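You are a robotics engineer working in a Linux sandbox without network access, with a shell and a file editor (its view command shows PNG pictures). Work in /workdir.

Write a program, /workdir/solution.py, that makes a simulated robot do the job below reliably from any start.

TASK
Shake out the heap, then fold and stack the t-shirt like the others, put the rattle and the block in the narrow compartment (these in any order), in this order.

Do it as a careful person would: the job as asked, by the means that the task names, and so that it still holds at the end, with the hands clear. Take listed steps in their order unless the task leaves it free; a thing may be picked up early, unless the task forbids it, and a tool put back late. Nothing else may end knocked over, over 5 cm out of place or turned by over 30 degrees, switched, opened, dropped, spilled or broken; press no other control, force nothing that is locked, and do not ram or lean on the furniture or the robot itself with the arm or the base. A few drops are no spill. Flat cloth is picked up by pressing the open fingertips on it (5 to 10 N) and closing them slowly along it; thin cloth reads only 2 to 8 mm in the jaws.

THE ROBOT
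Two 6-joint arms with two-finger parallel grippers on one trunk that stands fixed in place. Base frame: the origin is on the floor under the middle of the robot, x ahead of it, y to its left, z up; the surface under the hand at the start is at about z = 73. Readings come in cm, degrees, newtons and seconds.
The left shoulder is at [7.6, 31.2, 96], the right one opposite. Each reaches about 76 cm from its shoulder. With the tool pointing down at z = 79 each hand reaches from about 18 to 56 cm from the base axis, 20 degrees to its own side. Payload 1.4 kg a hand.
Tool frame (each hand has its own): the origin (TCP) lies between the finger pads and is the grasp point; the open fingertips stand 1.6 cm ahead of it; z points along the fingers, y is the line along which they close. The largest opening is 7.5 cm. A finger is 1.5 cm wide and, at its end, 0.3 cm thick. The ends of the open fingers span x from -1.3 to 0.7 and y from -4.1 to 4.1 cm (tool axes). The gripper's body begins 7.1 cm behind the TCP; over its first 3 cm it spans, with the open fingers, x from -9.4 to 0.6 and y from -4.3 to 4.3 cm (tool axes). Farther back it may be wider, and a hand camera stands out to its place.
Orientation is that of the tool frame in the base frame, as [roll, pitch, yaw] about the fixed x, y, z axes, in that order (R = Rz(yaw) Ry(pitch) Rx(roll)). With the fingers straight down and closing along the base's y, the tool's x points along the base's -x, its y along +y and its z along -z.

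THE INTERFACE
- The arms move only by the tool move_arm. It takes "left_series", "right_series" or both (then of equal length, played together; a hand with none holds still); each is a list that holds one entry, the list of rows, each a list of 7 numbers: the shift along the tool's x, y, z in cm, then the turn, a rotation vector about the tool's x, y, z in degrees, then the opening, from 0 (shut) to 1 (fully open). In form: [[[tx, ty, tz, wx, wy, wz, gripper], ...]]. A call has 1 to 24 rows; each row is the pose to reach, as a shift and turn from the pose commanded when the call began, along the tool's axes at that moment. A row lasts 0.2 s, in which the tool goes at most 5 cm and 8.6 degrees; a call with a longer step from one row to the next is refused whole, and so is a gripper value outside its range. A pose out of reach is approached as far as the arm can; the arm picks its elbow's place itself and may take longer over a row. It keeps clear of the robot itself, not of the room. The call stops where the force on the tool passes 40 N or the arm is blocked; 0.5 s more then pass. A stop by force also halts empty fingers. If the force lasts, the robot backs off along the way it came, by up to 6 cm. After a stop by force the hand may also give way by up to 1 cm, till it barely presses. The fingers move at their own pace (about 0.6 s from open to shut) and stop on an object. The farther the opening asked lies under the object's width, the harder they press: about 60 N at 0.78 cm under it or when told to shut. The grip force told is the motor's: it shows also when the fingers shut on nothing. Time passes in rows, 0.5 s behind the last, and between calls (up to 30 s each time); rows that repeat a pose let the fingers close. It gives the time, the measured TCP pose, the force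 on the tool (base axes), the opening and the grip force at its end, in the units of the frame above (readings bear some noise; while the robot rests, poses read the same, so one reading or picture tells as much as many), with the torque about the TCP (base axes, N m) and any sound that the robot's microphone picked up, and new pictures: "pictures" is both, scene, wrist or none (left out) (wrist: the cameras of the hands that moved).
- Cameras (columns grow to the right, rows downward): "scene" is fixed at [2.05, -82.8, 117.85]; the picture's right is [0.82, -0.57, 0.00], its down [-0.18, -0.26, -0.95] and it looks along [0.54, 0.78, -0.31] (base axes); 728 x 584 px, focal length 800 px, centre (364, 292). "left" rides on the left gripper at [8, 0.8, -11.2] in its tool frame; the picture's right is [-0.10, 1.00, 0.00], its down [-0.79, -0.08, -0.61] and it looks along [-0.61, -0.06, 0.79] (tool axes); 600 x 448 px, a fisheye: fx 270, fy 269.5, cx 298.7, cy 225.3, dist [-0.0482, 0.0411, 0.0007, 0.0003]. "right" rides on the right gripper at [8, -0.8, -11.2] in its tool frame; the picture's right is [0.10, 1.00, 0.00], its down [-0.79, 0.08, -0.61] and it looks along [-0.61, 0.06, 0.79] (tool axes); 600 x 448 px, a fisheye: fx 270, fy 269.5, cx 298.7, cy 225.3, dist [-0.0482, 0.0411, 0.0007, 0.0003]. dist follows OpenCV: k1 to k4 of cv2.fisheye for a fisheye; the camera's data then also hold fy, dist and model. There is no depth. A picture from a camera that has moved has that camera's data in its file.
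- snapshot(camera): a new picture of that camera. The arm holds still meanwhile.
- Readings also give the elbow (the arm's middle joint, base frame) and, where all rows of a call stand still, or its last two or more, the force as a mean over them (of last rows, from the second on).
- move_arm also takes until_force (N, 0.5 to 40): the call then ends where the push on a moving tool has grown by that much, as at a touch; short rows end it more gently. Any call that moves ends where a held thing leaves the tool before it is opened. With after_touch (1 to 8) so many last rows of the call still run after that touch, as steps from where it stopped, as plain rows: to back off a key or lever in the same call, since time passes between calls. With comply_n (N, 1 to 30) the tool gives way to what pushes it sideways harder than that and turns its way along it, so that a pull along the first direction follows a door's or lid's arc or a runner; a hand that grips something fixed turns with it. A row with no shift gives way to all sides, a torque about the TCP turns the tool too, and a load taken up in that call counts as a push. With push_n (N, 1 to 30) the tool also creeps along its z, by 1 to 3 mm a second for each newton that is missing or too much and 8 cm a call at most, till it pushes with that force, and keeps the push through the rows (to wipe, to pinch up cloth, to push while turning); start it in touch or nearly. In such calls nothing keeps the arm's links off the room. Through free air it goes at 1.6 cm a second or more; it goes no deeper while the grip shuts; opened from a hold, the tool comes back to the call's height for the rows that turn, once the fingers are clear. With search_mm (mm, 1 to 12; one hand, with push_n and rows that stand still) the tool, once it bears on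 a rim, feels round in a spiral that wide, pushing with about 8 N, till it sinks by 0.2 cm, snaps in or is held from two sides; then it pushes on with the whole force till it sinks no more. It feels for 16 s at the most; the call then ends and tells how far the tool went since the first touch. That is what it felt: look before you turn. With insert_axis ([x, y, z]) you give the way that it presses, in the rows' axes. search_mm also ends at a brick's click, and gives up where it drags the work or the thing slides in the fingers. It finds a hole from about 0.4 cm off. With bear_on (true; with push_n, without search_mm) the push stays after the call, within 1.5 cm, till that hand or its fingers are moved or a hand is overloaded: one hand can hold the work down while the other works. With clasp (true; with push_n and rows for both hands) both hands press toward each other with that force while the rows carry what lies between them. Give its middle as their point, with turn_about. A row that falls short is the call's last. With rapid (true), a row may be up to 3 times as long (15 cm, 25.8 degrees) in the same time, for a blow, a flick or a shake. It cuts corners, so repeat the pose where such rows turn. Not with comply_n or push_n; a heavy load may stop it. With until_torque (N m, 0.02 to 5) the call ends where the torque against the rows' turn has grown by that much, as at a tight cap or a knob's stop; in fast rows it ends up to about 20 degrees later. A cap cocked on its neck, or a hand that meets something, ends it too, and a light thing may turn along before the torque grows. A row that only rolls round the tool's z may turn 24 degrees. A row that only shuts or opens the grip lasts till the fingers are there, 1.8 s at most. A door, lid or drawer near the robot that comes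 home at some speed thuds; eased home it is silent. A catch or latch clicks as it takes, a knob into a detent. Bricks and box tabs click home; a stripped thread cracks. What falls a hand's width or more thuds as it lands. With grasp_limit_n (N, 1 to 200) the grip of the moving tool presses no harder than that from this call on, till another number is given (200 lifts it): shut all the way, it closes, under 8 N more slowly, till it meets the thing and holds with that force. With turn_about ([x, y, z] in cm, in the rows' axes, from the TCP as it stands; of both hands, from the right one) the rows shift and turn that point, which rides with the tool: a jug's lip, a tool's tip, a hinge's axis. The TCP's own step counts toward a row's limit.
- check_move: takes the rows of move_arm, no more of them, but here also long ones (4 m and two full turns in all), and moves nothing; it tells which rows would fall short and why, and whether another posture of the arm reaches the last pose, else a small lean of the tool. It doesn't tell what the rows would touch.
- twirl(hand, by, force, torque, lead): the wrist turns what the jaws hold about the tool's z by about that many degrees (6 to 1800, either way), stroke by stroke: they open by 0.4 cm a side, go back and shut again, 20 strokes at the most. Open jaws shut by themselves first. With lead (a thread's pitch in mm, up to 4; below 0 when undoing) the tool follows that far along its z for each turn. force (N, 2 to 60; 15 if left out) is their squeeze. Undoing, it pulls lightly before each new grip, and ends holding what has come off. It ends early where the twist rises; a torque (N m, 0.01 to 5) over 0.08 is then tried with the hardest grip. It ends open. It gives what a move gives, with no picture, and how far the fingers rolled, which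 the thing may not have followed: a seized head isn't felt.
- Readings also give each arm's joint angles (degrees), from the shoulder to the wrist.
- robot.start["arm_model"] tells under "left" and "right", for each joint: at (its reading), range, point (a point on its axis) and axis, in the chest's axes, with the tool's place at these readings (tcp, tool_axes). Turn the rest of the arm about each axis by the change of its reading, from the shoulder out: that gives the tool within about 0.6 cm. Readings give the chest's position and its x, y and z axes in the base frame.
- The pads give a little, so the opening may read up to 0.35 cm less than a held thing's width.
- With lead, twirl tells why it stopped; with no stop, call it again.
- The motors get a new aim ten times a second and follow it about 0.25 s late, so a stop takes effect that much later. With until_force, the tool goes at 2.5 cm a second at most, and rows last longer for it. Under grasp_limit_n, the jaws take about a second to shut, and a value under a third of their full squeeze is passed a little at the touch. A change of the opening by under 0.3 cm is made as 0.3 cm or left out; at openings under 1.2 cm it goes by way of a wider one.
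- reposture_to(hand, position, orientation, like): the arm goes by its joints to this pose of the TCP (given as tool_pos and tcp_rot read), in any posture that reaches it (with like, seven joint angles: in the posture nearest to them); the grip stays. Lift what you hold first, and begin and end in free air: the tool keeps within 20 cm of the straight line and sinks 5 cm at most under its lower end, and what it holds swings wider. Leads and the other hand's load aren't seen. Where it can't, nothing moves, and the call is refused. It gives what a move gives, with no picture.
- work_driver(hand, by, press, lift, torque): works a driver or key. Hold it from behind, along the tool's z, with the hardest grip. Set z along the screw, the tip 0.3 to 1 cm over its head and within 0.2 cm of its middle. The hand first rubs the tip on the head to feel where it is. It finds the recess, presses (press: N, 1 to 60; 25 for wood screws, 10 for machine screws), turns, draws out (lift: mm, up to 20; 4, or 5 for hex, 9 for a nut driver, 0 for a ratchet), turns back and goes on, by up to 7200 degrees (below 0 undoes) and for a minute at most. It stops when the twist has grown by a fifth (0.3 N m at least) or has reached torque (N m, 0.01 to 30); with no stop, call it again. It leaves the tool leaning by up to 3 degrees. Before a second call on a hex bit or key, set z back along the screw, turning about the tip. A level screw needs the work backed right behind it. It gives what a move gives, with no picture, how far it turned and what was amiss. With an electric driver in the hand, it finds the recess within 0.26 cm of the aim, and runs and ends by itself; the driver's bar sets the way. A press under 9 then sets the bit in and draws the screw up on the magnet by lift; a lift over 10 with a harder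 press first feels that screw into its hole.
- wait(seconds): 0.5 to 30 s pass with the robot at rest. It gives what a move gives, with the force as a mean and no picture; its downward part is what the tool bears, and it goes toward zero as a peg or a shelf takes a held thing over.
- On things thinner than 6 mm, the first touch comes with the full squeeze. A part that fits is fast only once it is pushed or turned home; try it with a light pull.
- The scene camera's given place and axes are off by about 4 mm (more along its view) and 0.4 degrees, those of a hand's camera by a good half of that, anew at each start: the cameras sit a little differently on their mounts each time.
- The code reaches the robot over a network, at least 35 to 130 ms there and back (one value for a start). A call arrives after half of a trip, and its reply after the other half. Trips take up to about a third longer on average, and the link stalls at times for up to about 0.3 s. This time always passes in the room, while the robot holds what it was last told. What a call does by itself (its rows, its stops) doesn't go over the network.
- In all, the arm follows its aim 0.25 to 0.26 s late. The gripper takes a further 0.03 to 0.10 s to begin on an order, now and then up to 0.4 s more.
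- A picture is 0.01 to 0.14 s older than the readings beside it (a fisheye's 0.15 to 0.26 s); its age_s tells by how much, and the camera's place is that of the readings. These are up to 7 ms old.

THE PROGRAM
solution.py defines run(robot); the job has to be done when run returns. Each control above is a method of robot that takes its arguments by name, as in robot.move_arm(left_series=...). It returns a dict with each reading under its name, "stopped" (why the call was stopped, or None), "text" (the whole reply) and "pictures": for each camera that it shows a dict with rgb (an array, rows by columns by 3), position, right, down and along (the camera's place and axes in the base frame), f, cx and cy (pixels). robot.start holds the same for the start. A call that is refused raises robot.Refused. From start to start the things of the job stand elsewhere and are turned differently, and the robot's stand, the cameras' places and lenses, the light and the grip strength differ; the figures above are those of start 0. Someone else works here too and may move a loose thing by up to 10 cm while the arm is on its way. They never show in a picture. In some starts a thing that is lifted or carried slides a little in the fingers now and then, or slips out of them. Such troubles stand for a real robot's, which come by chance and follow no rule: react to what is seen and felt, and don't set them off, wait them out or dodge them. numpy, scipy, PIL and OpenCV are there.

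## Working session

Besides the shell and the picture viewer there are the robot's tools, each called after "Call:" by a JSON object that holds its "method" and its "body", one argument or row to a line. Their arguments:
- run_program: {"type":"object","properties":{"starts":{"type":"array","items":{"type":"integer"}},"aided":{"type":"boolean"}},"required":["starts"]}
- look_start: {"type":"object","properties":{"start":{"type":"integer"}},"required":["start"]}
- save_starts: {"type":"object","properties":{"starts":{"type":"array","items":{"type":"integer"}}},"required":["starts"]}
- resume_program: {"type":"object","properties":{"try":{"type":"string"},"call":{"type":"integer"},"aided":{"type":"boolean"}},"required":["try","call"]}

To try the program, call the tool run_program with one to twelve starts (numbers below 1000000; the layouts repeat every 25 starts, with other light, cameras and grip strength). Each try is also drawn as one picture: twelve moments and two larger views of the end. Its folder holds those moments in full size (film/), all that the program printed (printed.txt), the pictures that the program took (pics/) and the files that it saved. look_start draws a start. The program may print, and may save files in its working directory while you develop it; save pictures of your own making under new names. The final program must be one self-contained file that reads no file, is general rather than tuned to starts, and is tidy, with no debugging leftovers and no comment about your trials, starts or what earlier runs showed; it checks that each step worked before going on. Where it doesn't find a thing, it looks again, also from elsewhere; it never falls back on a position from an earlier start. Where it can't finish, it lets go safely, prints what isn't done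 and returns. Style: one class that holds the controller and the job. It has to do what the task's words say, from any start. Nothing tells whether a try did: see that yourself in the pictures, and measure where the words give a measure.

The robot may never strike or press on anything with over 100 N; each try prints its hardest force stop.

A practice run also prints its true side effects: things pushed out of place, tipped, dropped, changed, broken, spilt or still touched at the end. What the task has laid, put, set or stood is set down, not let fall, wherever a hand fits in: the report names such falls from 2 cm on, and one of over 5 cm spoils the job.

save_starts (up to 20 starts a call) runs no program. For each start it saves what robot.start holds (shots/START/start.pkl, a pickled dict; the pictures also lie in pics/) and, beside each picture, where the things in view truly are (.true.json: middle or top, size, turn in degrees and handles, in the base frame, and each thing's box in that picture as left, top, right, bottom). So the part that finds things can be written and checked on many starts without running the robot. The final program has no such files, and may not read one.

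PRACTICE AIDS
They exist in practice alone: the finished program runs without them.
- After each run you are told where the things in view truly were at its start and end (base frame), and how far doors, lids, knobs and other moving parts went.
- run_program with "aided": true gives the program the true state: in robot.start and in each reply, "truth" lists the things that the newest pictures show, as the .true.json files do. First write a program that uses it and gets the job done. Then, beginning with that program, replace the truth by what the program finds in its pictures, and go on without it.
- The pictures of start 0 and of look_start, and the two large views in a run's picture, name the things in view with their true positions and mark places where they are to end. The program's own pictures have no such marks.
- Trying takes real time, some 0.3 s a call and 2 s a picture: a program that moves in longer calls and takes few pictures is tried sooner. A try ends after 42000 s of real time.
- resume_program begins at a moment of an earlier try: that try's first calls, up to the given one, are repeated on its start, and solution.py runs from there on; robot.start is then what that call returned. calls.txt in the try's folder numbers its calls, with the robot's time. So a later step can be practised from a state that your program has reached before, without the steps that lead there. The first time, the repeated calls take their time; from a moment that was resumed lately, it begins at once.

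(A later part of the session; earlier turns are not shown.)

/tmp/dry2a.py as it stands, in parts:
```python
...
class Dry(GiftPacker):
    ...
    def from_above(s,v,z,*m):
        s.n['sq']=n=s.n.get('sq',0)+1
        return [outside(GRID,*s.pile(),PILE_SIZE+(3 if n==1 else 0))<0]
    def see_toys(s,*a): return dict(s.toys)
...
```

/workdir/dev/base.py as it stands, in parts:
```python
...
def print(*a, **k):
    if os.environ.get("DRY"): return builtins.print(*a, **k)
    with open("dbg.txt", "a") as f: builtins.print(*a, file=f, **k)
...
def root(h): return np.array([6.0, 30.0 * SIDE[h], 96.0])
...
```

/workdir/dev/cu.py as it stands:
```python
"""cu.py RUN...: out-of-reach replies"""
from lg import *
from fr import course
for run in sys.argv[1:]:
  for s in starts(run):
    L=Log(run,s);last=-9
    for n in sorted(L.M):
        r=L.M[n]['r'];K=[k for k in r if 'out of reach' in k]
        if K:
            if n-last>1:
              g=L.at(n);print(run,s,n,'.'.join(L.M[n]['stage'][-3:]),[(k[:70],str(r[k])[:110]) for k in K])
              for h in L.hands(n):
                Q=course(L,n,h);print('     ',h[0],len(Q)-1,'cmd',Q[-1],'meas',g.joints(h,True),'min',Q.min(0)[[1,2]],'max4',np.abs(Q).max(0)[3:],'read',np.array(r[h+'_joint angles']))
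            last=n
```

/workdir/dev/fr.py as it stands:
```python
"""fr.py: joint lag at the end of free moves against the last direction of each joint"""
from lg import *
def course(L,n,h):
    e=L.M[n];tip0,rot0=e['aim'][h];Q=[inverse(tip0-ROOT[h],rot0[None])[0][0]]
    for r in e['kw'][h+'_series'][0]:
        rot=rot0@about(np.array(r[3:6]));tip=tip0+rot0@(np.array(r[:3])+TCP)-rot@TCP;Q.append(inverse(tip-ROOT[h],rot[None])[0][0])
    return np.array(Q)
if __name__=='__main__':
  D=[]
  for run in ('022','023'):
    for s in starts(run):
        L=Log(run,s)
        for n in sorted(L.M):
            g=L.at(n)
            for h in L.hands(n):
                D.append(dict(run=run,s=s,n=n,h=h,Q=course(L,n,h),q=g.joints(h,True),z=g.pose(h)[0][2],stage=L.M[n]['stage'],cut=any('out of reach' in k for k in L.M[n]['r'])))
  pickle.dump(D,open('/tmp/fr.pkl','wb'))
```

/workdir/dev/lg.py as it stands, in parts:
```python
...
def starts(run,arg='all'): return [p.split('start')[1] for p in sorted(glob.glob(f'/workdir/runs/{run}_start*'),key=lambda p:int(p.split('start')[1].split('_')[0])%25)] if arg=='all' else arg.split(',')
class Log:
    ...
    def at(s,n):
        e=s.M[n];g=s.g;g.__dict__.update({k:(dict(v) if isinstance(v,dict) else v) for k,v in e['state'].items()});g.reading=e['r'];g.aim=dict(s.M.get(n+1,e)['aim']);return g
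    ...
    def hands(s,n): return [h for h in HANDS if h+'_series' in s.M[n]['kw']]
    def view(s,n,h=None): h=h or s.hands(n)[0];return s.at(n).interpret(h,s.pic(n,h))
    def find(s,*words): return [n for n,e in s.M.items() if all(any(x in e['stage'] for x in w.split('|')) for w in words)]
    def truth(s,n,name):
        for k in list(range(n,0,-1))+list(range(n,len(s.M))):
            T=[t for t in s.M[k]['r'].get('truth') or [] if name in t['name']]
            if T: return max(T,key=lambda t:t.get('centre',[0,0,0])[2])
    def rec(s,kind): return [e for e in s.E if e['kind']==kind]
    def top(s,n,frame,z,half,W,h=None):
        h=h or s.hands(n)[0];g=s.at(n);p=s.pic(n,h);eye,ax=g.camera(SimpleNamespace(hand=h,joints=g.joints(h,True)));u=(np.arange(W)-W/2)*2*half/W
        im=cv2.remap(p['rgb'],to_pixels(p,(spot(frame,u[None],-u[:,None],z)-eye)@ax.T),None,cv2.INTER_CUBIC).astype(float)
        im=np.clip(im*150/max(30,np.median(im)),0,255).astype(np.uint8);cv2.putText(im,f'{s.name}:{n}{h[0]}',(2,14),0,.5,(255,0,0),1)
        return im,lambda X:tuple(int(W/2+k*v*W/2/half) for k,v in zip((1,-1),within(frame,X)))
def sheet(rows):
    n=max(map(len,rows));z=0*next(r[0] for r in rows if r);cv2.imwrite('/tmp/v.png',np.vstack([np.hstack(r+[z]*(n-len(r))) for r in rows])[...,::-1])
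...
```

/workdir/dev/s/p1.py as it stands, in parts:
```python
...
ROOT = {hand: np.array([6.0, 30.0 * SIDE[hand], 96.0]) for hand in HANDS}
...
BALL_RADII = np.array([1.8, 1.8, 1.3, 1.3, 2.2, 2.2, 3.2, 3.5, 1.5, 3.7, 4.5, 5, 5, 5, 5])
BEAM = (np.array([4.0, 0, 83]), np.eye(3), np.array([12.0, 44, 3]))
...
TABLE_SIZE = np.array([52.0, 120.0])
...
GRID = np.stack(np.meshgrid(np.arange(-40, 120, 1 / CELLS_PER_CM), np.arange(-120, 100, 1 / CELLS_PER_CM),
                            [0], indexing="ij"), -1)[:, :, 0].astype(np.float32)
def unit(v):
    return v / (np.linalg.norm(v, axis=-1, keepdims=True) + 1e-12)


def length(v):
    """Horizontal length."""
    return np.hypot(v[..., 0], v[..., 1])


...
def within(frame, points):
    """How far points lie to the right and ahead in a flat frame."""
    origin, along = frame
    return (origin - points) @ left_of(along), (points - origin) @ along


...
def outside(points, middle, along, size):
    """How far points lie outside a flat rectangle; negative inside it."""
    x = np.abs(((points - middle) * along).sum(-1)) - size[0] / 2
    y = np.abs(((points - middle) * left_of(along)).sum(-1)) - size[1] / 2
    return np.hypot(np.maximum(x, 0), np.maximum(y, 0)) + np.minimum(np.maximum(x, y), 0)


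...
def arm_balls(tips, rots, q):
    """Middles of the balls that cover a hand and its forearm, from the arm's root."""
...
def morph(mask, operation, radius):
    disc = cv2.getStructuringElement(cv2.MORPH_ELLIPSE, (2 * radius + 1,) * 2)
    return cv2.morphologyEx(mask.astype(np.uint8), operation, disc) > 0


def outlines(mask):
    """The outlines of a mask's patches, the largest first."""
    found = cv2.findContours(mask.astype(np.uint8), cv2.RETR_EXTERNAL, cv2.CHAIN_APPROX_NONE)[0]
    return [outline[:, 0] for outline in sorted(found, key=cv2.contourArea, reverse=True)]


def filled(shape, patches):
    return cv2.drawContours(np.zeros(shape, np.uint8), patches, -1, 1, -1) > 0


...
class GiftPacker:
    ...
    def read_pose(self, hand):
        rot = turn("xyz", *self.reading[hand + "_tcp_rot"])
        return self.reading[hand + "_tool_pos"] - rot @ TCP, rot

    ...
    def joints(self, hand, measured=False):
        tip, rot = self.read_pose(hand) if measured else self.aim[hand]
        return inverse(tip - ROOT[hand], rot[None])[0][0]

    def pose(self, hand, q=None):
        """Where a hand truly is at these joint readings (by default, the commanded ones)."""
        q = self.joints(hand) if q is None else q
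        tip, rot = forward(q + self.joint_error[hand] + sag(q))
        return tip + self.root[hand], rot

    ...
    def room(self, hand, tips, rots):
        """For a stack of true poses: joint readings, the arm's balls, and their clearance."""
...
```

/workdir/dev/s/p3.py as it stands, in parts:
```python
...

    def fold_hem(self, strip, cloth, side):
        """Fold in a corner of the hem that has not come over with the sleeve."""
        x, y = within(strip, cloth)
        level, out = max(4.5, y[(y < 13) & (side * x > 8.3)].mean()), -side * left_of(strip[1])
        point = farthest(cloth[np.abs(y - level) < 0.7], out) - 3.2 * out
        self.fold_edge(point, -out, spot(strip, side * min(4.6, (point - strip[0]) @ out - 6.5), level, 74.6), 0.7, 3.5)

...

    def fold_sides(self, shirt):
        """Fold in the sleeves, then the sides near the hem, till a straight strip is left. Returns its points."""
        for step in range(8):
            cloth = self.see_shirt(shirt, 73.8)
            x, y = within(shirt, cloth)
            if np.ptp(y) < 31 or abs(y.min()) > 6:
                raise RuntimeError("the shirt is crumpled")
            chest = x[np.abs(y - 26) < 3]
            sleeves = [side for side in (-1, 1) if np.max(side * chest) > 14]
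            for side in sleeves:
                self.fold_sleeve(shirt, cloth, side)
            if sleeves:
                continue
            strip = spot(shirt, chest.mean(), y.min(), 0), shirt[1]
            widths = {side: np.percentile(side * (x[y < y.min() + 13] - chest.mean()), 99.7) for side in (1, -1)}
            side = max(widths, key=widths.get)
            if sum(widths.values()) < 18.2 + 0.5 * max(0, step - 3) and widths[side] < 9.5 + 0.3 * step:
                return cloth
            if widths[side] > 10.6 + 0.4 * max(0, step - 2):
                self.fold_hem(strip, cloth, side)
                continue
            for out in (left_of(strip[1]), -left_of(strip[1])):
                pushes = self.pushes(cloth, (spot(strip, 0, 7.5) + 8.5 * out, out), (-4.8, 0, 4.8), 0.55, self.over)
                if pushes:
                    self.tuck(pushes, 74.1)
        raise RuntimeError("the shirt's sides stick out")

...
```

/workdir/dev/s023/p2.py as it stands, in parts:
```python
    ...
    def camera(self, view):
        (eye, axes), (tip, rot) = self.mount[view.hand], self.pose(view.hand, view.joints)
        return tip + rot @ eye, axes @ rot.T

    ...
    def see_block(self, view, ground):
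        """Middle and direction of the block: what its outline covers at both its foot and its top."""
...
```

View /tmp/v1.png

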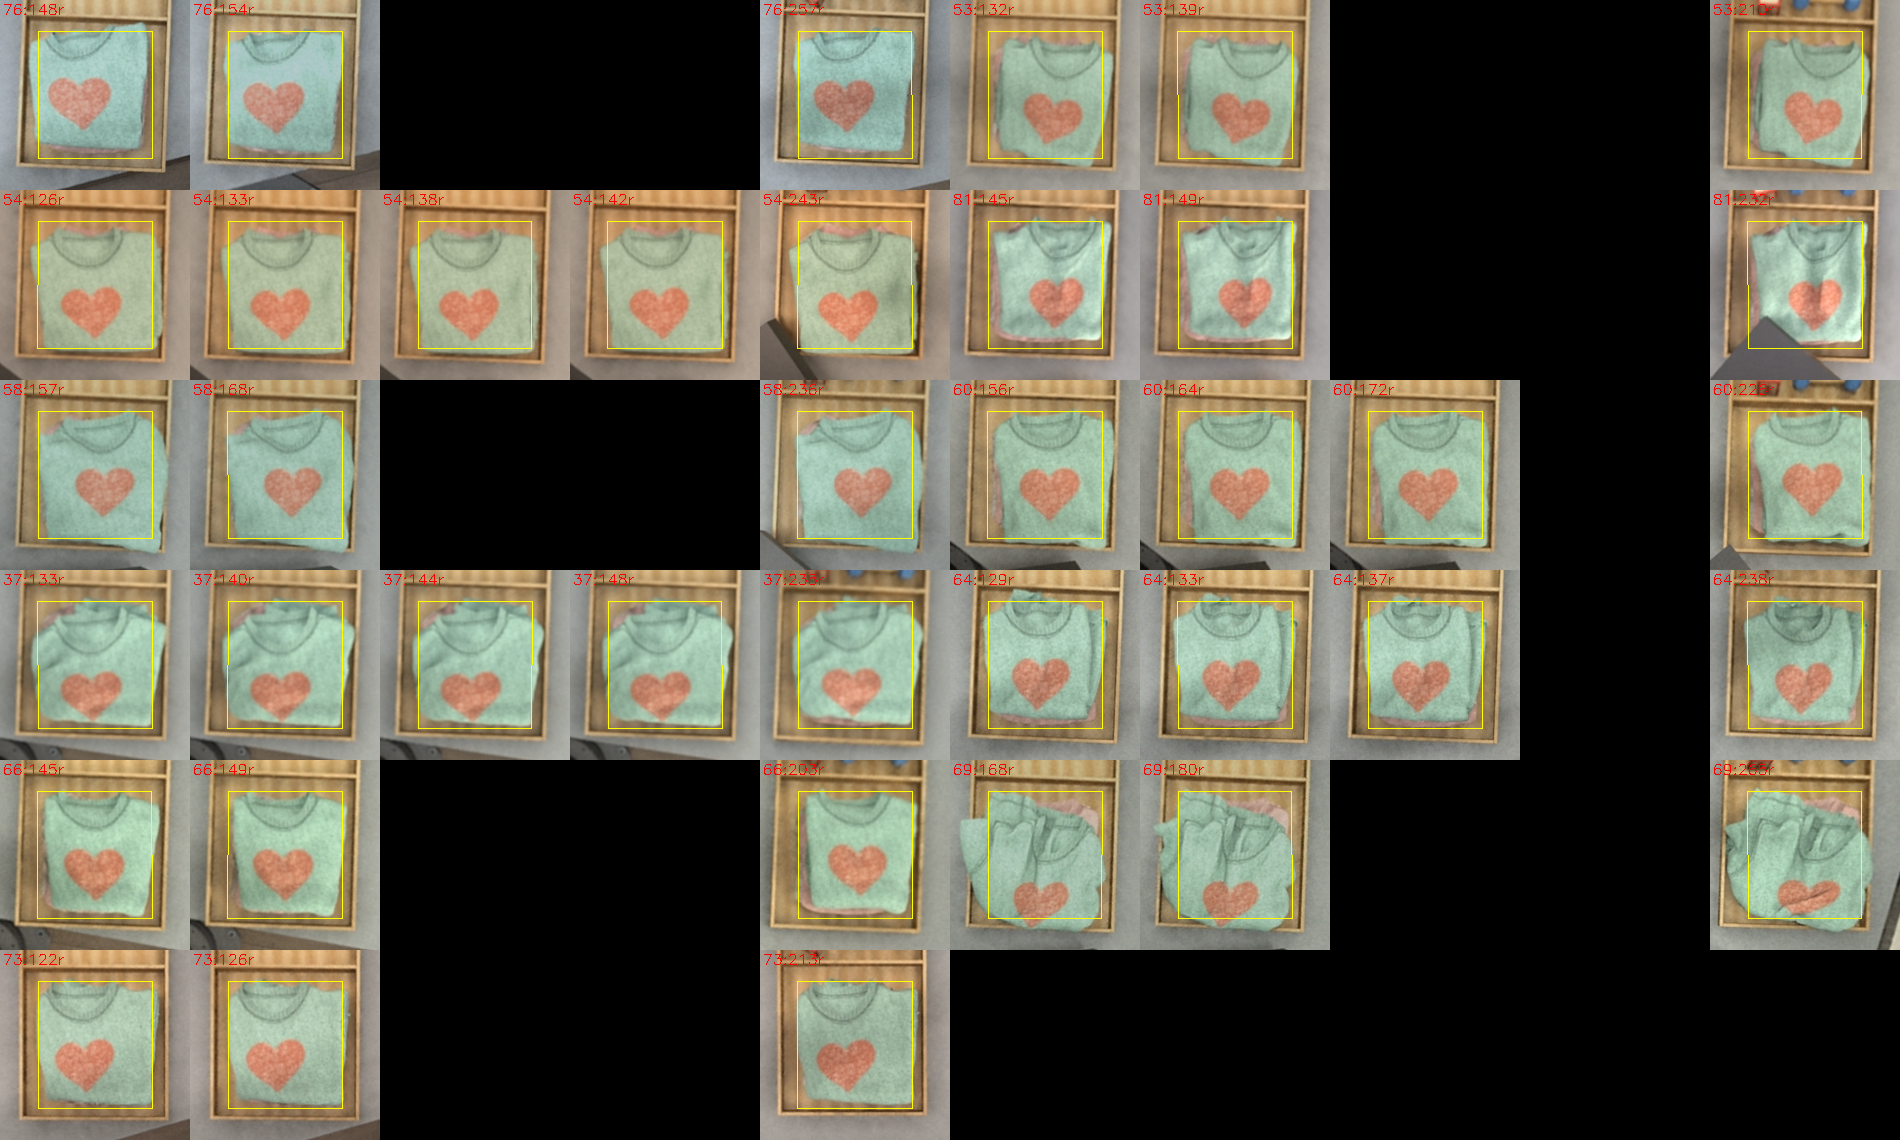

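View /tmp/v.png

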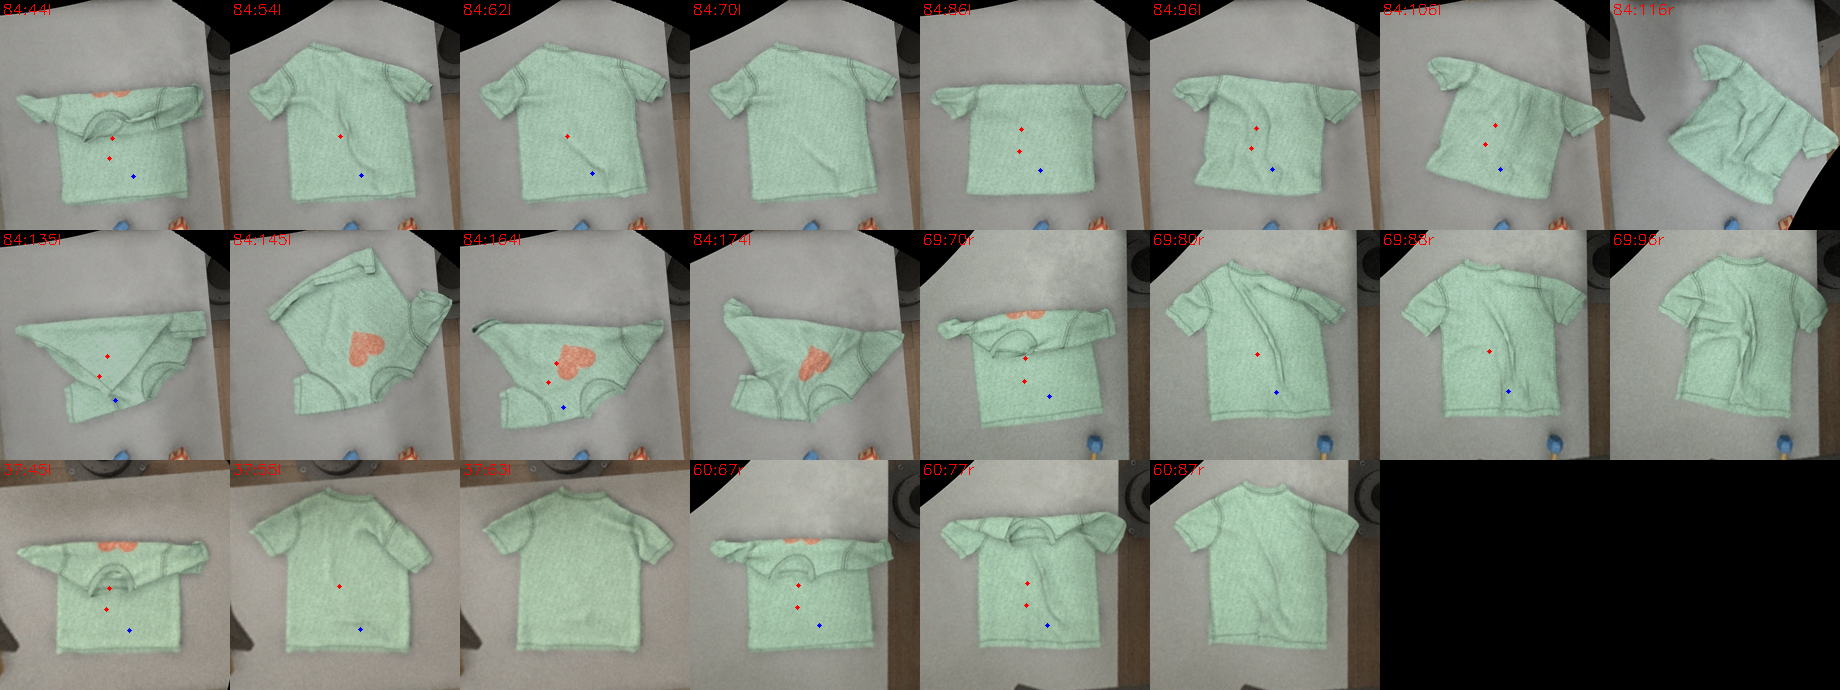

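```bash
cd /workdir/dev && ls ../runs/023_start59 | head; grep -rl "out of place\|pushed" ../runs/*/*.txt 2>/dev/null | head -3; python cu.py 024 | cut -c1-260 | head -24; cat tl.py | head -20
```

```text
calls.txt
film
film.png
log2.pkl
pics
printed.txt
solution.py
024 54 121 stack.release.jaws [('left hand out of reach, approached as far as the arm can', 'row 1 (row 1: the arm is stretched; short by 0.0 cm and 4.0 degrees)')]
      l 1 cmd [-59.9  77.7  44.5   3.7 -48.2  -9. ] meas [-59.7  76.1  44.3   0.8 -48.   -9.1] min [77.7 44.5] max4 [ 3.7 48.2  9. ] read [59.6 76.2  0.  44.1  1.  41.9 -9.2]
      r 1 cmd [-30.4   1.8 152.3   4.3 -21.1 -36.6] meas [-29.6   0.7 151.7   5.3 -21.  -36.6] min [  1.8 152.3] max4 [ 4.3 21.1 36.6] read [-29.6   0.8   0.  151.7   5.3 111.   36.6]
024 58 161 tuck.reach.travel [('right hand out of reach, approached as far as the arm can', "row 5 (row 5: the arm would meet the robot's body; short by 2.5 cm and 4.0 degrees)")]
      r 5 cmd [-46.1  -6.4 144.4  41.5   1.1  29.2] meas [-46.5  -7.9 139.4  47.6   2.7  33.8] min [-13.1 130. ] max4 [53.7 12.5 62.3] read [-46.5  -8.    0.  139.4  47.5  87.3 -33.7]
024 58 172 tuck.reach.travel [('right hand out of reach, approached as far as the arm can', "row 5 (row 5: the arm would meet the robot's body; short by 1.4 cm and 2.0 degrees)")]
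      r 5 cmd [-47.3  -5.8 143.9  41.4   1.1  30.3] meas [-48.   -7.1 141.5  44.1   2.1  33.1] min [-12.9 130.1] max4 [53.7 12.5 62.1] read [-48.1  -7.1   0.  141.5  44.1  88.  -33.2]
024 69 173 tuck.reach.travel [('right hand out of reach, approached as far as the arm can', "row 12 (row 12: the arm would meet the robot's body; short by 1.1 cm and 3.0 degrees)")]
      r 12 cmd [-42.8  -6.4 144.   42.   -1.1  29.3] meas [-40.7  -6.6 141.5  44.4  -0.7  30.3] min [-10.4 108.8] max4 [54.9 10.3 66.5] read [-40.7  -6.6   0.  141.5  44.4  90.7 -30.4]
024 69 185 tuck.reach.travel [('right hand out of reach, approached as far as the arm can', "row 12 (row 12: the arm would meet the robot's body; short by 0.9 cm and 2.0 degrees)")]
      r 12 cmd [-42.9  -6.3 143.9  42.   -1.1  29.5] meas [-40.9  -5.9 141.9  43.4  -1.   29.4] min [-10.5 109.5] max4 [55.  10.4 67.2] read [-40.9  -5.9   0.  141.9  43.4  91.  -29.4]
"""tl.py RUN start first last | word"""
from lg import *
for s in starts(*sys.argv[1:3]):
  L=Log(sys.argv[1],s)
  for n in (range(int(sys.argv[3]),int(sys.argv[4])+1) if sys.argv[3].isdigit() else L.find(*sys.argv[3:])):
    if n not in L.M: break
    e=L.M[n];g=L.at(n);r=e['r'];o=f"{s}:{n} {r['clock']:.0f} {'.'.join(e['stage'][:1]+e['stage'][1:][-2:])}"
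    for h in L.hands(n): o+=f" |{h[0]} {g.measured(h)} d{g.measured(h)-g.pose(h)[0]} F{np.int32(r[h+'_force'])} w{r[h+'_grip_width']} q{np.int32(g.joints(h,True))}"
    o+=''.join(f' !{k}:{v}' for k,v in r.items() if 'out of reach' in k or 'sound' in k or k=='stopped' and v)[:230]
    print(' '.join(o.replace('[ ','[').split()))
```

```bash
cd /workdir/dev && cat > nk.py <<'E'
"""nk.py RUN: neck (truth) in the aligned frame and against the strip's middle; hem widths at each look"""
from lg import *
for s in starts(*sys.argv[1:3]):
    L=Log(sys.argv[1],s);a=L.find('look','fold_sides');a=[n for n in a if n+1 not in a and n+2 not in a]
    if not a: continue
    sh=[e for e in L.rec('align') if e['n']<=a[0]][-1]['out'];t=[]
    for i,n in enumerate(a):
        v=L.view(n);g=L.g;m=morph(g.from_above(v,73.8,v.cloth)[0]&(outside(GRID,*g.table,TABLE_SIZE)<2),cv2.MORPH_OPEN,1);c=GRID[filled(m.shape,outlines(m)[:1])];x,y=within(sh,c)
        nx,ny=within(sh,np.array(L.truth(n,'green')['neck']));ch=x[np.abs(y-26)<3];h=x[y<y.min()+13]-ch.mean();top=x[np.abs(y-33)<1]
        nxt=L.M[n+2]['stage'];act='H' if 'fold_hem' in nxt else 'T' if 'tuck' in nxt else ''
        t.append(f'neck {nx:+.1f},{ny:.0f} sl {x.min():.0f} {x.max():.0f}' if i==0 else f'[{np.percentile(h,.3):.1f} {np.percentile(h,99.7):.1f}]{act}')
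    print(s,*t,f'| chest {ch.min():.1f} {ch.max():.1f} top {top.min():.1f} {top.max():.1f} neck {nx:+.1f} off {nx-(top.min()+top.max())/2:+.1f} len {np.ptp(y):.1f}')
E
python nk.py 024
```

```text
76 neck +0.5,34 sl -21 23 [-12.2 12.0]H [-6.8 11.4]H [-6.7 7.7] | chest -8.3 9.6 top -8.2 8.8 neck +0.5 off +0.2 len 37.3
53 neck -1.2,35 sl -22 23 [-9.1 12.2]H [-9.1 6.7] | chest -8.3 8.6 top -7.7 8.8 neck -0.7 off -1.2 len 38.9
54 neck -1.1,37 sl -23 21 [-13.5 12.1]H [-9.5 11.8]H [-9.6 8.1] | chest -8.4 9.1 top -7.9 9.1 neck -0.0 off -0.6 len 38.9
81 neck -2.0,36 sl -24 21 [-12.9 12.6]H [-7.9 12.8]H [-7.9 8.2] | chest -8.8 8.8 top -9.0 8.9 neck -2.5 off -2.5 len 37.8
58 neck -1.1,35 sl -22 22 [-12.8 9.3]H [-9.1 9.2]T [-9.1 9.1]T [-9.0 9.2] | chest -9.5 8.4 top -9.5 8.3 neck -1.4 off -0.7 len 38.8
60 neck -0.9,37 sl -22 21 [-8.9 13.1]H [-8.9 8.0] | chest -8.7 8.7 top -8.4 8.7 neck -0.1 off -0.2 len 38.2
37 neck -0.1,36 sl -23 21 [-13.1 10.9]H [-8.2 10.8]H [-8.3 4.6] | chest -9.9 9.7 top -9.6 6.8 neck -0.2 off +1.2 len 38.0
64 neck -0.9,36 sl -23 22 [-12.7 8.6]H [-9.1 7.9] | chest -8.0 8.3 top -7.7 8.6 neck -0.1 off -0.6 len 39.3
66 neck +1.2,37 sl -20 24 [-12.6 13.6]H [-12.7 9.2]H [-6.2 7.9] | chest -8.6 8.9 top -8.3 9.0 neck +1.1 off +0.7 len 37.8
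69 neck -2.4,36 sl -19 19 [-11.9 14.2]H [-11.9 9.0]H [-6.5 9.0] | chest -10.9 9.6 top -9.4 9.6 neck -2.0 off -2.2 len 36.8
73 neck -0.5,36 sl -22 22 [-13.2 12.9]H [-8.3 11.8]H [-8.4 8.5] | chest -10.4 7.4 top -10.3 7.3 neck -0.1 off +1.4 len 38.8
```

```bash
cd /workdir/dev && cat > /tmp/bd.py <<'E'
from lg import *
for run in ('020','021','022','023','024'):
  for s in starts(run):
    try: L=Log(run,s)
    except Exception: continue
    last=-9
    for n in sorted(L.M):
        r=L.M[n]['r'];K=[k for k in r if 'out of reach' in k and 'body' in str(r[k])]
        for k in K:
            h=k.split()[0];g=L.at(n);t,R=g.read_pose(h);q=g.joints(h,True);B=ROOT[h]+arm_balls((t-ROOT[h])[None],R[None],q[None])[0]
            gap=np.linalg.norm(np.maximum(np.abs(B-BEAM[0])-BEAM[2],0),axis=1)-BALL_RADII;i=gap.argmin()
            t2,R2=g.pose(h,q);gp=g.room(h,t2,R2[None])[2]
            if n-last>1 or n%3==0: print(run,s,n,h[0],q,'ball',i,B[i],'gap %.1f'%gap[i],'model',gp,'tip',t,'je',g.joint_error[h][3].round(1),g.root[h]-ROOT[h])
            last=n
E
PYTHONPATH=. python /tmp/bd.py | head -30; python tl.py 024 54 pack_toys | grep -v "reach.travel" | cut -c1-170 | head -60
```

```text
54:146 327 pack_toys.carry_toy.look |r [10.2 -79.2 83.2] d[0. -0.4 -0.1] F[0 0 0] w7.47 q[-83 56 49 67 1 25]
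54:147 328 pack_toys.carry_toy.take_toy |r [10.2 -79.8 78.7] d[0.1 -0.1 0.4] F[0 3 0] w4.16 q[-83 61 51 61 1 23]
54:148 329 pack_toys.take_toy.settle |r [10.1 -79.7 78.3] d[0.1 -0.2 0.4] F[0 0 0] w4.16 q[-83 60 52 59 1 23]
54:149 330 pack_toys.take_toy.shift |r [10.3 -80.1 73.5] d[0.1 -0.1 0.5] F[0 -1 2] w4.16 q[-83 65 55 52 1 23]
54:150 331 pack_toys.take_toy.jaws |r [10.3 -80.1 73.4] d[0. -0.1 0.5] F[0 1 0] w1.18 q[-83 65 55 52 1 23]
54:151 333 pack_toys.take_toy.shift |r [10.5 -79.9 80.4] d[0.2 0. -0.5] F[0 -1 -1] w1.18 q[-83 61 47 65 1 23]
54:152 336 pack_toys.carry_toy.travel |r [49.9 -46.5 85.7] d[-0. -0.1 0.3] F[-4 1 0] w1.18 q[-21 49 57 72 -8 -75]
54:153 337 pack_toys.carry_toy.set_down |r [49.9 -46.5 78.9] d[-0. -0.1 0.4] F[1 0 1] w1.18 q[-21 52 66 59 -8 -75]
54:154 338 pack_toys.set_down.settle |r [49.9 -46.3 78.4] d[0. -0. 0.4] F[0 0 -1] w1.18 q[-21 53 66 59 -8 -75]
54:155 339 pack_toys.set_down.shift |r [50.1 -46.3 75.7] d[0.1 0. 0.4] F[2 -1 0] w1.18 q[-21 55 68 54 -8 -76]
54:156 340 pack_toys.set_down.shift |r [50. -46.2 75. ] d[0.1 0.1 0.3] F[1 0 0] w1.18 q[-21 56 68 54 -8 -76]
54:157 341 pack_toys.set_down.shift |r [50. -46.3 74.4] d[0. 0. 0.3] F[-2 1 0] w1.18 q[-21 57 69 53 -8 -76]
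54:158 342 pack_toys.set_down.shift |r [50. -46.3 73.8] d[0. 0. 0.2] F[0 0 0] w1.18 q[-21 57 69 52 -8 -76]
54:159 342 pack_toys.set_down.shift |r [50. -46.2 73.6] d[0. 0.1 0.3] F[0 0 1] w1.18 q[-21 58 69 52 -8 -76]
54:160 343 pack_toys.set_down.jaws |r [50.1 -46.3 73.5] d[0.1 -0. 0.2] F[-1 0 0] w2.77 q[-21 58 69 51 -8 -76]
54:161 345 pack_toys.set_down.shift |r [49.9 -46.2 86.6] d[-0.2 -0.1 -0.6] F[-2 1 -1] w2.77 q[-21 49 55 75 -8 -76]
54:164 352 pack_toys.view_of.look |r [30.6 -31. 115.1] d[0.1 0.1 -0.1] F[0 0 0] w0.0 q[31 -27 100 76 -35 79]
54:166 357 pack_toys.carry_toy.look |l [66.8 5.2 80.3] d[-0.1 0.4 -0.6] F[-1 0 0] w7.49 q[-28 59 69 -4 24 13]
54:168 362 pack_toys.view_of.look |l [65.8 14.6 107.4] d[0. 0.3 -0.4] F[0 0 0] w0.0 q[-7 35 56 39 -11 104]
54:170 366 pack_toys.carry_toy.look |l [67.3 4.8 81.1] d[0.1 0.3 0.2] F[0 0 0] w7.47 q[-28 60 66 -3 24 13]
54:172 371 pack_toys.view_of.look |l [68.8 13.4 107.1] d[0.3 -0.1 -0.6] F[0 0 0] w0.0 q[-8 47 35 47 -10 105]
54:174 376 pack_toys.carry_toy.look |l [67.4 4.9 80.7] d[0.3 0.4 -0.2] F[0 0 0] w7.47 q[-28 60 66 -4 24 13]
54:176 380 pack_toys.view_of.look |l [66.1 14.1 106.7] d[0.1 0.1 -1. ] F[0 0 0] w0.0 q[-8 36 54 39 -11 104]
54:178 384 pack_toys.carry_toy.look |l [67.1 5.1 80.7] d[-0. 0.7 -0.2] F[0 0 0] w7.5 q[-28 60 68 -4 24 13]
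54:180 389 pack_toys.view_of.look |l [66. 14.2 106.9] d[-0.1 0.2 -0.9] F[0 0 0] w0.0 q[-8 36 55 39 -11 104]
54:182 393 pack_toys.carry_toy.look |l [67.2 4.8 80.6] d[0. 0.3 -0.3] F[0 0 0] w7.47 q[-28 60 67 -4 24 13]
54:185 399 pack_toys.view_of.look |l [67.8 13.6 107.9] d[0. 0.1 0.1] F[0 0 0] w0.0 q[-8 42 42 45 -11 105]
54:190 406 pack_toys.carry_toy.look |l [67.1 4.4 81.9] d[-0. -0.1 1. ] F[0 0 0] w7.5 q[-28 58 68 -4 22 12]
54:192 410 pack_toys.view_of.look |l [67.9 13.8 107.9] d[-0.2 0.2 0.1] F[0 0 0] w0.0 q[-8 43 41 45 -11 105]
54:195 416 pack_toys.carry_toy.look |l [67.2 4.6 81.2] d[0. 0. 0.2] F[0 0 0] w7.49 q[-28 59 68 -4 22 12]
54:197 420 pack_toys.view_of.look |l [68.8 13.2 107.3] d[0. -0.3 -0.4] F[0 0 0] w0.0 q[-9 48 32 49 -9 105]
54:199 425 pack_toys.carry_toy.look |l [67.1 4.4 81.3] d[-0. -0.1 0.4] F[0 0 0] w7.5 q[-28 59 67 -3 22 12]
54:200 426 pack_toys.carry_toy.take_toy |l [70.5 4.3 77.3] d[-0.3 -0.1 0. ] F[-2 1 1] w6.8 q[-24 70 56 -5 11 3]
54:201 427 pack_toys.take_toy.settle |l [70.9 4.3 77.4] d[-0.2 -0.1 0.2] F[0 1 0] w6.8 q[-24 70 54 -4 11 3]
54:202 429 pack_toys.take_toy.shift |l [73.9 3.8 75. ] d[0.3 -0.1 1.4] F[-5 1 2] w6.8 q[-19 82 39 -3 1 32]
54:203 430 pack_toys.take_toy.jaws |l [74.6 3.7 76.1] d[1.1 -0.2 2.5] F[2 0 2] w3.78 q[-19 82 38 -4 0 33]
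54:204 431 pack_toys.take_toy.shift |l [73.1 4.2 80.5] d[-0.4 0.3 -1.1] F[-1 0 -1] w3.78 q[-19 73 42 5 0 33]
54:205 433 pack_toys.carry_toy.travel |l [50.2 -15.1 79.5] d[0. 0. 0.] F[0 0 -1] w3.72 q[-47 53 83 -14 6 1]
54:206 434 pack_toys.carry_toy.travel |l [50.8 -15.2 81.2] d[0. -0.2 0.2] F[1 -1 0] w3.72 q[-47 52 83 -15 7 0]
54:207 434 pack_toys.carry_toy.set_down |l [51. -15.3 79.5] d[0.2 -0.3 1.3] F[0 -1 0] w3.7 q[-47 54 84 -20 7 0]
54:208 435 pack_toys.set_down.settle |l [50.7 -14.9 78.1] d[0. -0.2 1.1] F[-1 0 1] w3.7 q[-47 55 85 -22 7 0]
54:209 436 pack_toys.set_down.shift |l [51.3 -15.2 76.3] d[0.6 -0.5 2. ] F[-1 1 1] w3.7 q[-47 60 76 -11 6 0]
54:210 437 pack_toys.set_down.jaws |l [51.3 -15.1 76.3] d[0.7 -0.4 2. ] F[0 0 0] w5.3 q[-47 60 76 -11 6 0]
54:211 439 pack_toys.set_down.shift |l [49.5 -13.5 87.8] d[0.1 0.1 0.5] F[0 0 0] w5.3 q[-47 43 78 4 6 0]
54:213 444 pack_toys.carry_toy.look |r [49.6 -15.3 83.7] d[-0.1 -0.4 0.1] F[0 0 0] w7.49 q[20 49 61 62 2 31]
54:214 445 pack_toys.carry_toy.take_toy |r [48.6 -12.3 78.8] d[-0.1 -0.1 0.2] F[-2 -1 0] w6.78 q[23 52 67 53 2 25]
54:215 446 pack_toys.take_toy.settle |r [48.5 -12.2 78.6] d[-0.2 -0.1 0.2] F[-1 0 0] w6.78 q[23 53 66 53 2 24]
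54:216 447 pack_toys.take_toy.shift |r [49.1 -11.8 73.8] d[0. 0. 0.3] F[0 0 1] w6.78 q[23 58 67 47 2 24]
54:217 449 pack_toys.take_toy.jaws |r [49. -11.8 73.7] d[0. -0. 0.2] F[-1 0 1] w3.7 q[23 58 67 46 2 24]
54:218 450 pack_toys.take_toy.shift |r [48.7 -11.9 80.8] d[-0.4 -0.2 -0.6] F[-2 -1 -1] w3.7 q[23 52 62 58 2 24]
54:219 452 pack_toys.carry_toy.travel |r [51.9 -36.1 85.1] d[-0. 0.1 -0.3] F[0 0 0] w3.7 q[-6 50 57 65 -1 0]
54:220 454 pack_toys.carry_toy.set_down |r [51.8 -36.1 78.9] d[-0.1 0.1 0.2] F[0 0 0] w3.7 q[-6 52 67 53 -1 0]
54:221 454 pack_toys.set_down.settle |r [51.8 -36.2 78.7] d[-0.1 0.1 0.1] F[0 0 0] w3.7 q[-7 52 67 53 -1 0]
54:222 455 pack_toys.set_down.shift |r [51.9 -36.2 76.1] d[-0. 0.1 0.2] F[0 0 0] w3.7 q[-7 55 69 48 -1 0]
54:223 456 pack_toys.set_down.shift |r [51.9 -36.1 75.5] d[-0.1 0.2 0.2] F[0 0 0] w3.7 q[-6 55 69 48 -1 0]
54:224 457 pack_toys.set_down.shift |r [52. -36.2 75.1] d[0.1 0.1 0.4] F[0 0 -1] w3.7 q[-7 56 69 47 -1 0]
54:225 458 pack_toys.set_down.shift |r [52. -36.1 74.5] d[0. 0.1 0.3] F[0 0 0] w3.7 q[-7 56 69 46 -1 0]
54:226 458 pack_toys.set_down.shift |r [52. -36.1 74.2] d[-0. 0.1 0.4] F[0 0 1] w3.7 q[-6 57 69 46 -1 0]
54:227 459 pack_toys.set_down.jaws |r [52. -36.2 74.2] d[-0. 0.1 0.4] F[0 0 0] w5.3 q[-7 57 69 46 -1 0]
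54:228 461 pack_toys.set_down.shift |r [51.6 -36.2 87.3] d[-0.1 -0. -0.5] F[-1 0 0] w5.3 q[-7 49 54 70 -1 0]Traceback (most recent call last):
  File "/tmp/bd.py", line 1, in <module>
    from lg import *
  File "/workdir/dev/lg.py", line 2, in <module>
    exec(compile(''.join(open(f'/workdir/dev/s/p{i}.py').read() for i in (1,2,3)),'sol','exec'))
    ~~~~^^^^^^^^^^^^^^^^^^^^^^^^^^^^^^^^^^^^^^^^^^^^^^^^^^^^^^^^^^^^^^^^^^^^^^^^^^^^^^^^^^^^^^^^
  File "sol", line 9, in <module>
    while 1: s.E.append(pickle.load(f))
    
ModuleNotFoundError: No module named 'cv2'
```

```bash
cd /workdir/dev && mv /tmp/bd.py . && python bd.py | head -30; cat > t.py <<'E'
from lg import *
L=Log('024','54');ims=[]
for n in (166,170,199):
    v=L.view(n);print(n,L.g.see_toys(v,None),L.g.toys.get('block'));im=v.picture['rgb'].copy();im[~v.seen]//=2;ims.append(im)
sheet([ims])
E
python t.py
```

```text
020 10 129 r [  12.3   -2.8  153.1   39.6  -32.7 -100. ] ball 1 [ 19.1 -32.3  84.9] gap 1.3 model [-0.2] tip [ 21.5 -33.2  79.4] je -0.1 [ 0.2 -0.3  0.2]
021 13 57 r [ 10.3  33.7 130.3  63.6  36.7 105.7] ball 0 [ 18.  -22.   84.4] gap 0.2 model [-0.1] tip [ 16.4 -20.2  78.8] je -1.9 [-0.8 -0.   0.4]
021 13 61 r [ 10.3  33.7 130.3  63.6  36.7 105.7] ball 0 [ 18.  -22.   84.4] gap 0.2 model [-0.1] tip [ 16.4 -20.2  78.8] je -1.9 [-0.8 -0.   0.4]
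021 13 63 r [ 10.3  33.6 130.3  63.6  36.7 105.7] ball 0 [ 18.  -22.   84.4] gap 0.2 model [-0.1] tip [ 16.4 -20.2  78.8] je -1.9 [-0.8 -0.   0.4]
023 59 75 r [63.2 44.6 96.9 11.3 45.9 25.5] ball 0 [16.7 14.8 84.2] gap -1.1 model [-0.7] tip [16.6 17.3 78.7] je 4.2 [ 1.9 -0.1  0.1]
023 70 166 r [-50.8  15.4 134.6  52.2  29.9 106.9] ball 0 [ 19.9 -40.5  85.3] gap 2.1 model [0.4] tip [ 21.9 -40.4  79.5] je 0.2 [0.3 0.4 0.3]
023 70 168 r [-50.8  15.4 134.6  52.2  29.9 106.9] ball 0 [ 19.9 -40.5  85.3] gap 2.1 model [0.4] tip [ 21.9 -40.4  79.5] je 0.2 [0.3 0.4 0.3]
024 58 161 r [-46.5  -7.9 139.4  47.6   2.7  33.8] ball 0 [ 19.5 -41.6  89.8] gap 3.4 model [5.1] tip [ 17.2 -43.8  84.7] je -0.0 [-0.2  0.3  0.2]
024 58 162 r [-46.5  -8.  139.4  47.6   2.7  33.8] ball 0 [ 19.5 -41.6  89.8] gap 3.4 model [5.1] tip [ 17.2 -43.8  84.7] je -0.0 [-0.2  0.3  0.2]
024 58 172 r [-48.   -7.1 141.5  44.1   2.1  33.1] ball 0 [ 19.1 -42.   88.7] gap 2.3 model [3.9] tip [ 16.7 -44.2  83.6] je -0.0 [-0.2  0.3  0.2]
024 58 174 r [-47.9  -7.  141.5  44.1   2.1  33.2] ball 0 [ 19.1 -42.   88.7] gap 2.3 model [3.9] tip [ 16.7 -44.2  83.6] je -0.0 [-0.2  0.3  0.2]
024 69 173 r [-40.7  -6.6 141.5  44.4  -0.7  30.3] ball 1 [ 19.1 -46.   88.6] gap 2.7 model [4.3] tip [ 17.6 -43.   83.5] je -0.2 [-0.1 -0.4  0.1]
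024 69 174 r [-40.8  -6.5 141.9  44.2  -0.7  30.4] ball 1 [ 18.9 -46.   88.4] gap 2.5 model [4.] tip [ 17.5 -42.9  83.4] je -0.2 [-0.1 -0.4  0.1]
024 69 185 r [-40.9  -5.9 141.9  43.4  -1.   29.4] ball 1 [ 19.  -46.1  88.2] gap 2.5 model [3.9] tip [ 17.5 -43.1  83.2] je -0.2 [-0.1 -0.4  0.1]
024 69 186 r [-41.   -5.9 142.   43.4  -0.9  29.5] ball 1 [ 18.9 -46.1  88.2] gap 2.4 model [3.8] tip [ 17.5 -43.   83.1] je -0.2 [-0.1 -0.4  0.1]
166 {'block': (array([74.4,  4.1, 74.9]), array([0., 1., 0.]))} (array([70.9,  4.8, 74.9]), array([1., 0., 0.]))
170 {'block': (array([73.7,  4. , 74.9]), array([0., 1., 0.]))} (array([71.2,  4.5, 74.9]), array([1., 0., 0.]))
199 {'block': (array([72.3,  4. , 74.9]), array([0., 1., 0.]))} (array([71.2,  4.4, 74.9]), array([0., 1., 0.]))
```

View /tmp/v.png

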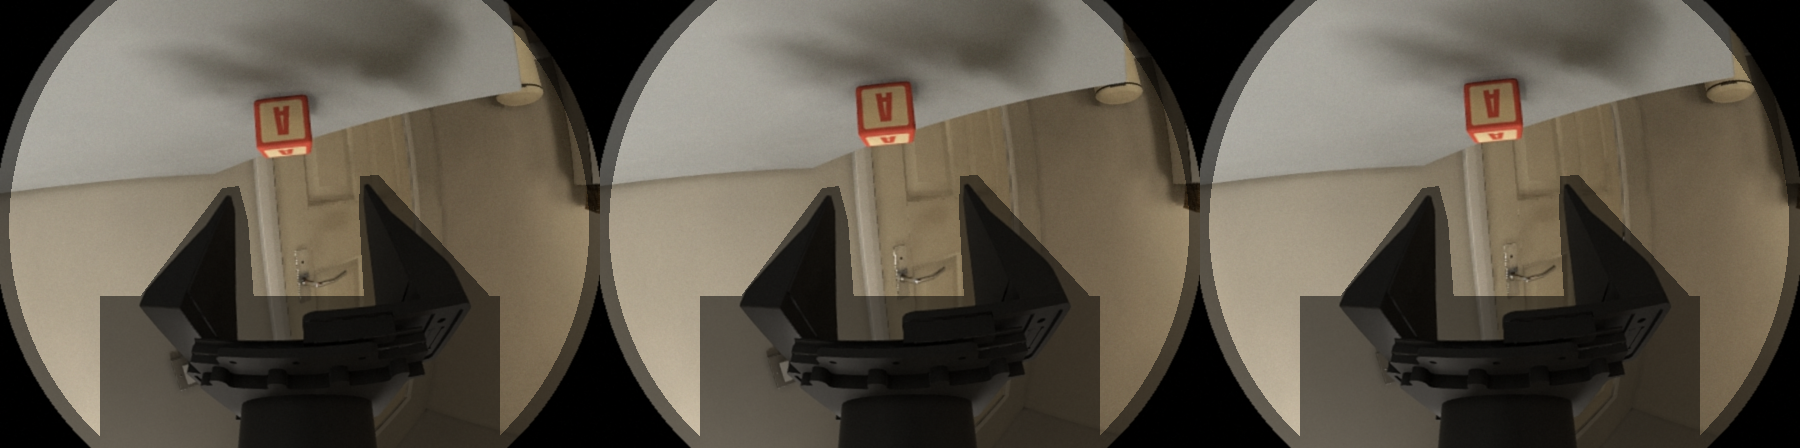

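```bash
cd /workdir/dev && cat > t.py <<'E'
from lg import *
import lg
rows=[];E=[]
for run in ('023','024'):
  for s in starts(run):
    L=Log(run,s)
    for n in sorted(L.M):
        r=L.M[n]['r'];g=L.at(n)
        for h in L.hands(n):
            t,R=g.read_pose(h);q=g.joints(h,True);B=arm_balls((t-ROOT[h])[None],R[None],q[None])[0]
            rows.append((round(np.linalg.norm(B[8]),1),round(length(B[8]),1),round(B[8][2],1),int(q[1]),int(q[2]),any('body' in str(r[k]) for k in r if h+' hand out' in k),L.M[n]['stage'][-3:][0]))
    for n in L.find('carry_toy','look'):
        T=[t for t in L.M[n]['r'].get('truth') or [] if 'block' in t['name']]
        if not T: continue
        v=L.view(n);g=L.g;keep=[];oc=lg.centroid
        lg.centroid=lambda o:(keep.append(o),oc(o))[1]
        b=g.see_block(v,None);lg.centroid=oc
        if b is None: continue
        eye=g.camera(v)[0];d=unit(keep[-1]-eye);ray=d.max(0)+d.min(0);m=eye+ray*(74.9-eye[2])/ray[2];c=np.array(T[0]['centre']);u=unit(at(c-eye,0))
        if np.linalg.norm(c-eye)<28 and c[2]<75.2: E.append((np.degrees(np.arctan2(eye[2]-c[2],length(c-eye))),(b[0]-c)@u,(m-c)@u,length(b[0]-c),length(m-c)))
for r in sorted(set(rows))[:22]: print(r)
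E=np.array(sorted(E));print(E[:12]);print(E[12:].mean(0),len(E))
E
python t.py
```

```text
(11.4, 11.4, 0.5, -5, 142, False, 'let_go')
(11.4, 11.4, 0.5, -5, 142, True, 'tuck')
(11.5, 11.4, -0.4, -24, 144, False, 'release')
(11.5, 11.5, -0.4, -24, 144, False, 'stack')
(11.5, 11.5, 0.6, -5, 141, True, 'tuck')
(11.5, 11.5, 0.7, -6, 141, False, 'let_go')
(11.5, 11.5, 0.7, -6, 142, True, 'tuck')
(11.5, 11.5, 0.8, -6, 141, True, 'tuck')
(11.6, 11.6, 0.9, -6, 141, True, 'tuck')
(12.1, 12.1, 0.6, -7, 141, False, 'let_go')
(12.1, 12.1, 0.6, -7, 141, True, 'tuck')
(12.3, 11.9, 3.1, -12, 133, False, 'release')
(12.3, 11.9, 3.1, -12, 133, False, 'stack')
(12.4, 12.3, 1.7, -7, 139, False, 'let_go')
(12.4, 12.3, 1.7, -7, 139, True, 'tuck')
(12.8, 12.8, 0.0, -5, 142, False, 'tuck')
(13.3, 13.3, -0.1, -4, 141, False, 'tuck')
(13.4, 11.2, 7.3, -13, 131, False, 'let_go')
(13.4, 11.4, 7.1, -12, 131, False, 'let_go')
(13.5, 11.4, 7.1, -12, 131, False, 'let_go')
(13.7, 13.7, 0.7, -5, 140, False, 'square_up')
(13.9, 13.9, 0.6, -4, 140, False, 'square_up')
[[16.2  3.4 -1.2  3.4  1.2]
 [17.   1.9 -1.6  2.   1.6]
 [17.1  3.8 -0.9  3.8  0.9]
 [17.4  3.3 -0.9  3.3  1. ]
 [18.3  2.8 -1.1  2.8  1.1]
 [18.3  3.  -0.8  3.   0.9]
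 [18.9  1.3 -1.5  1.4  1.6]
 [20.2  2.3 -0.9  2.3  1. ]
 [25.   1.6 -0.5  1.6  0.5]
 [25.5  0.8 -1.   0.8  1. ]
 [26.   1.4 -0.5  1.4  0.5]
 [31.9  1.5  0.1  1.5  0.1]]
[59.   0.4  0.1  0.6  0.4] 63
```

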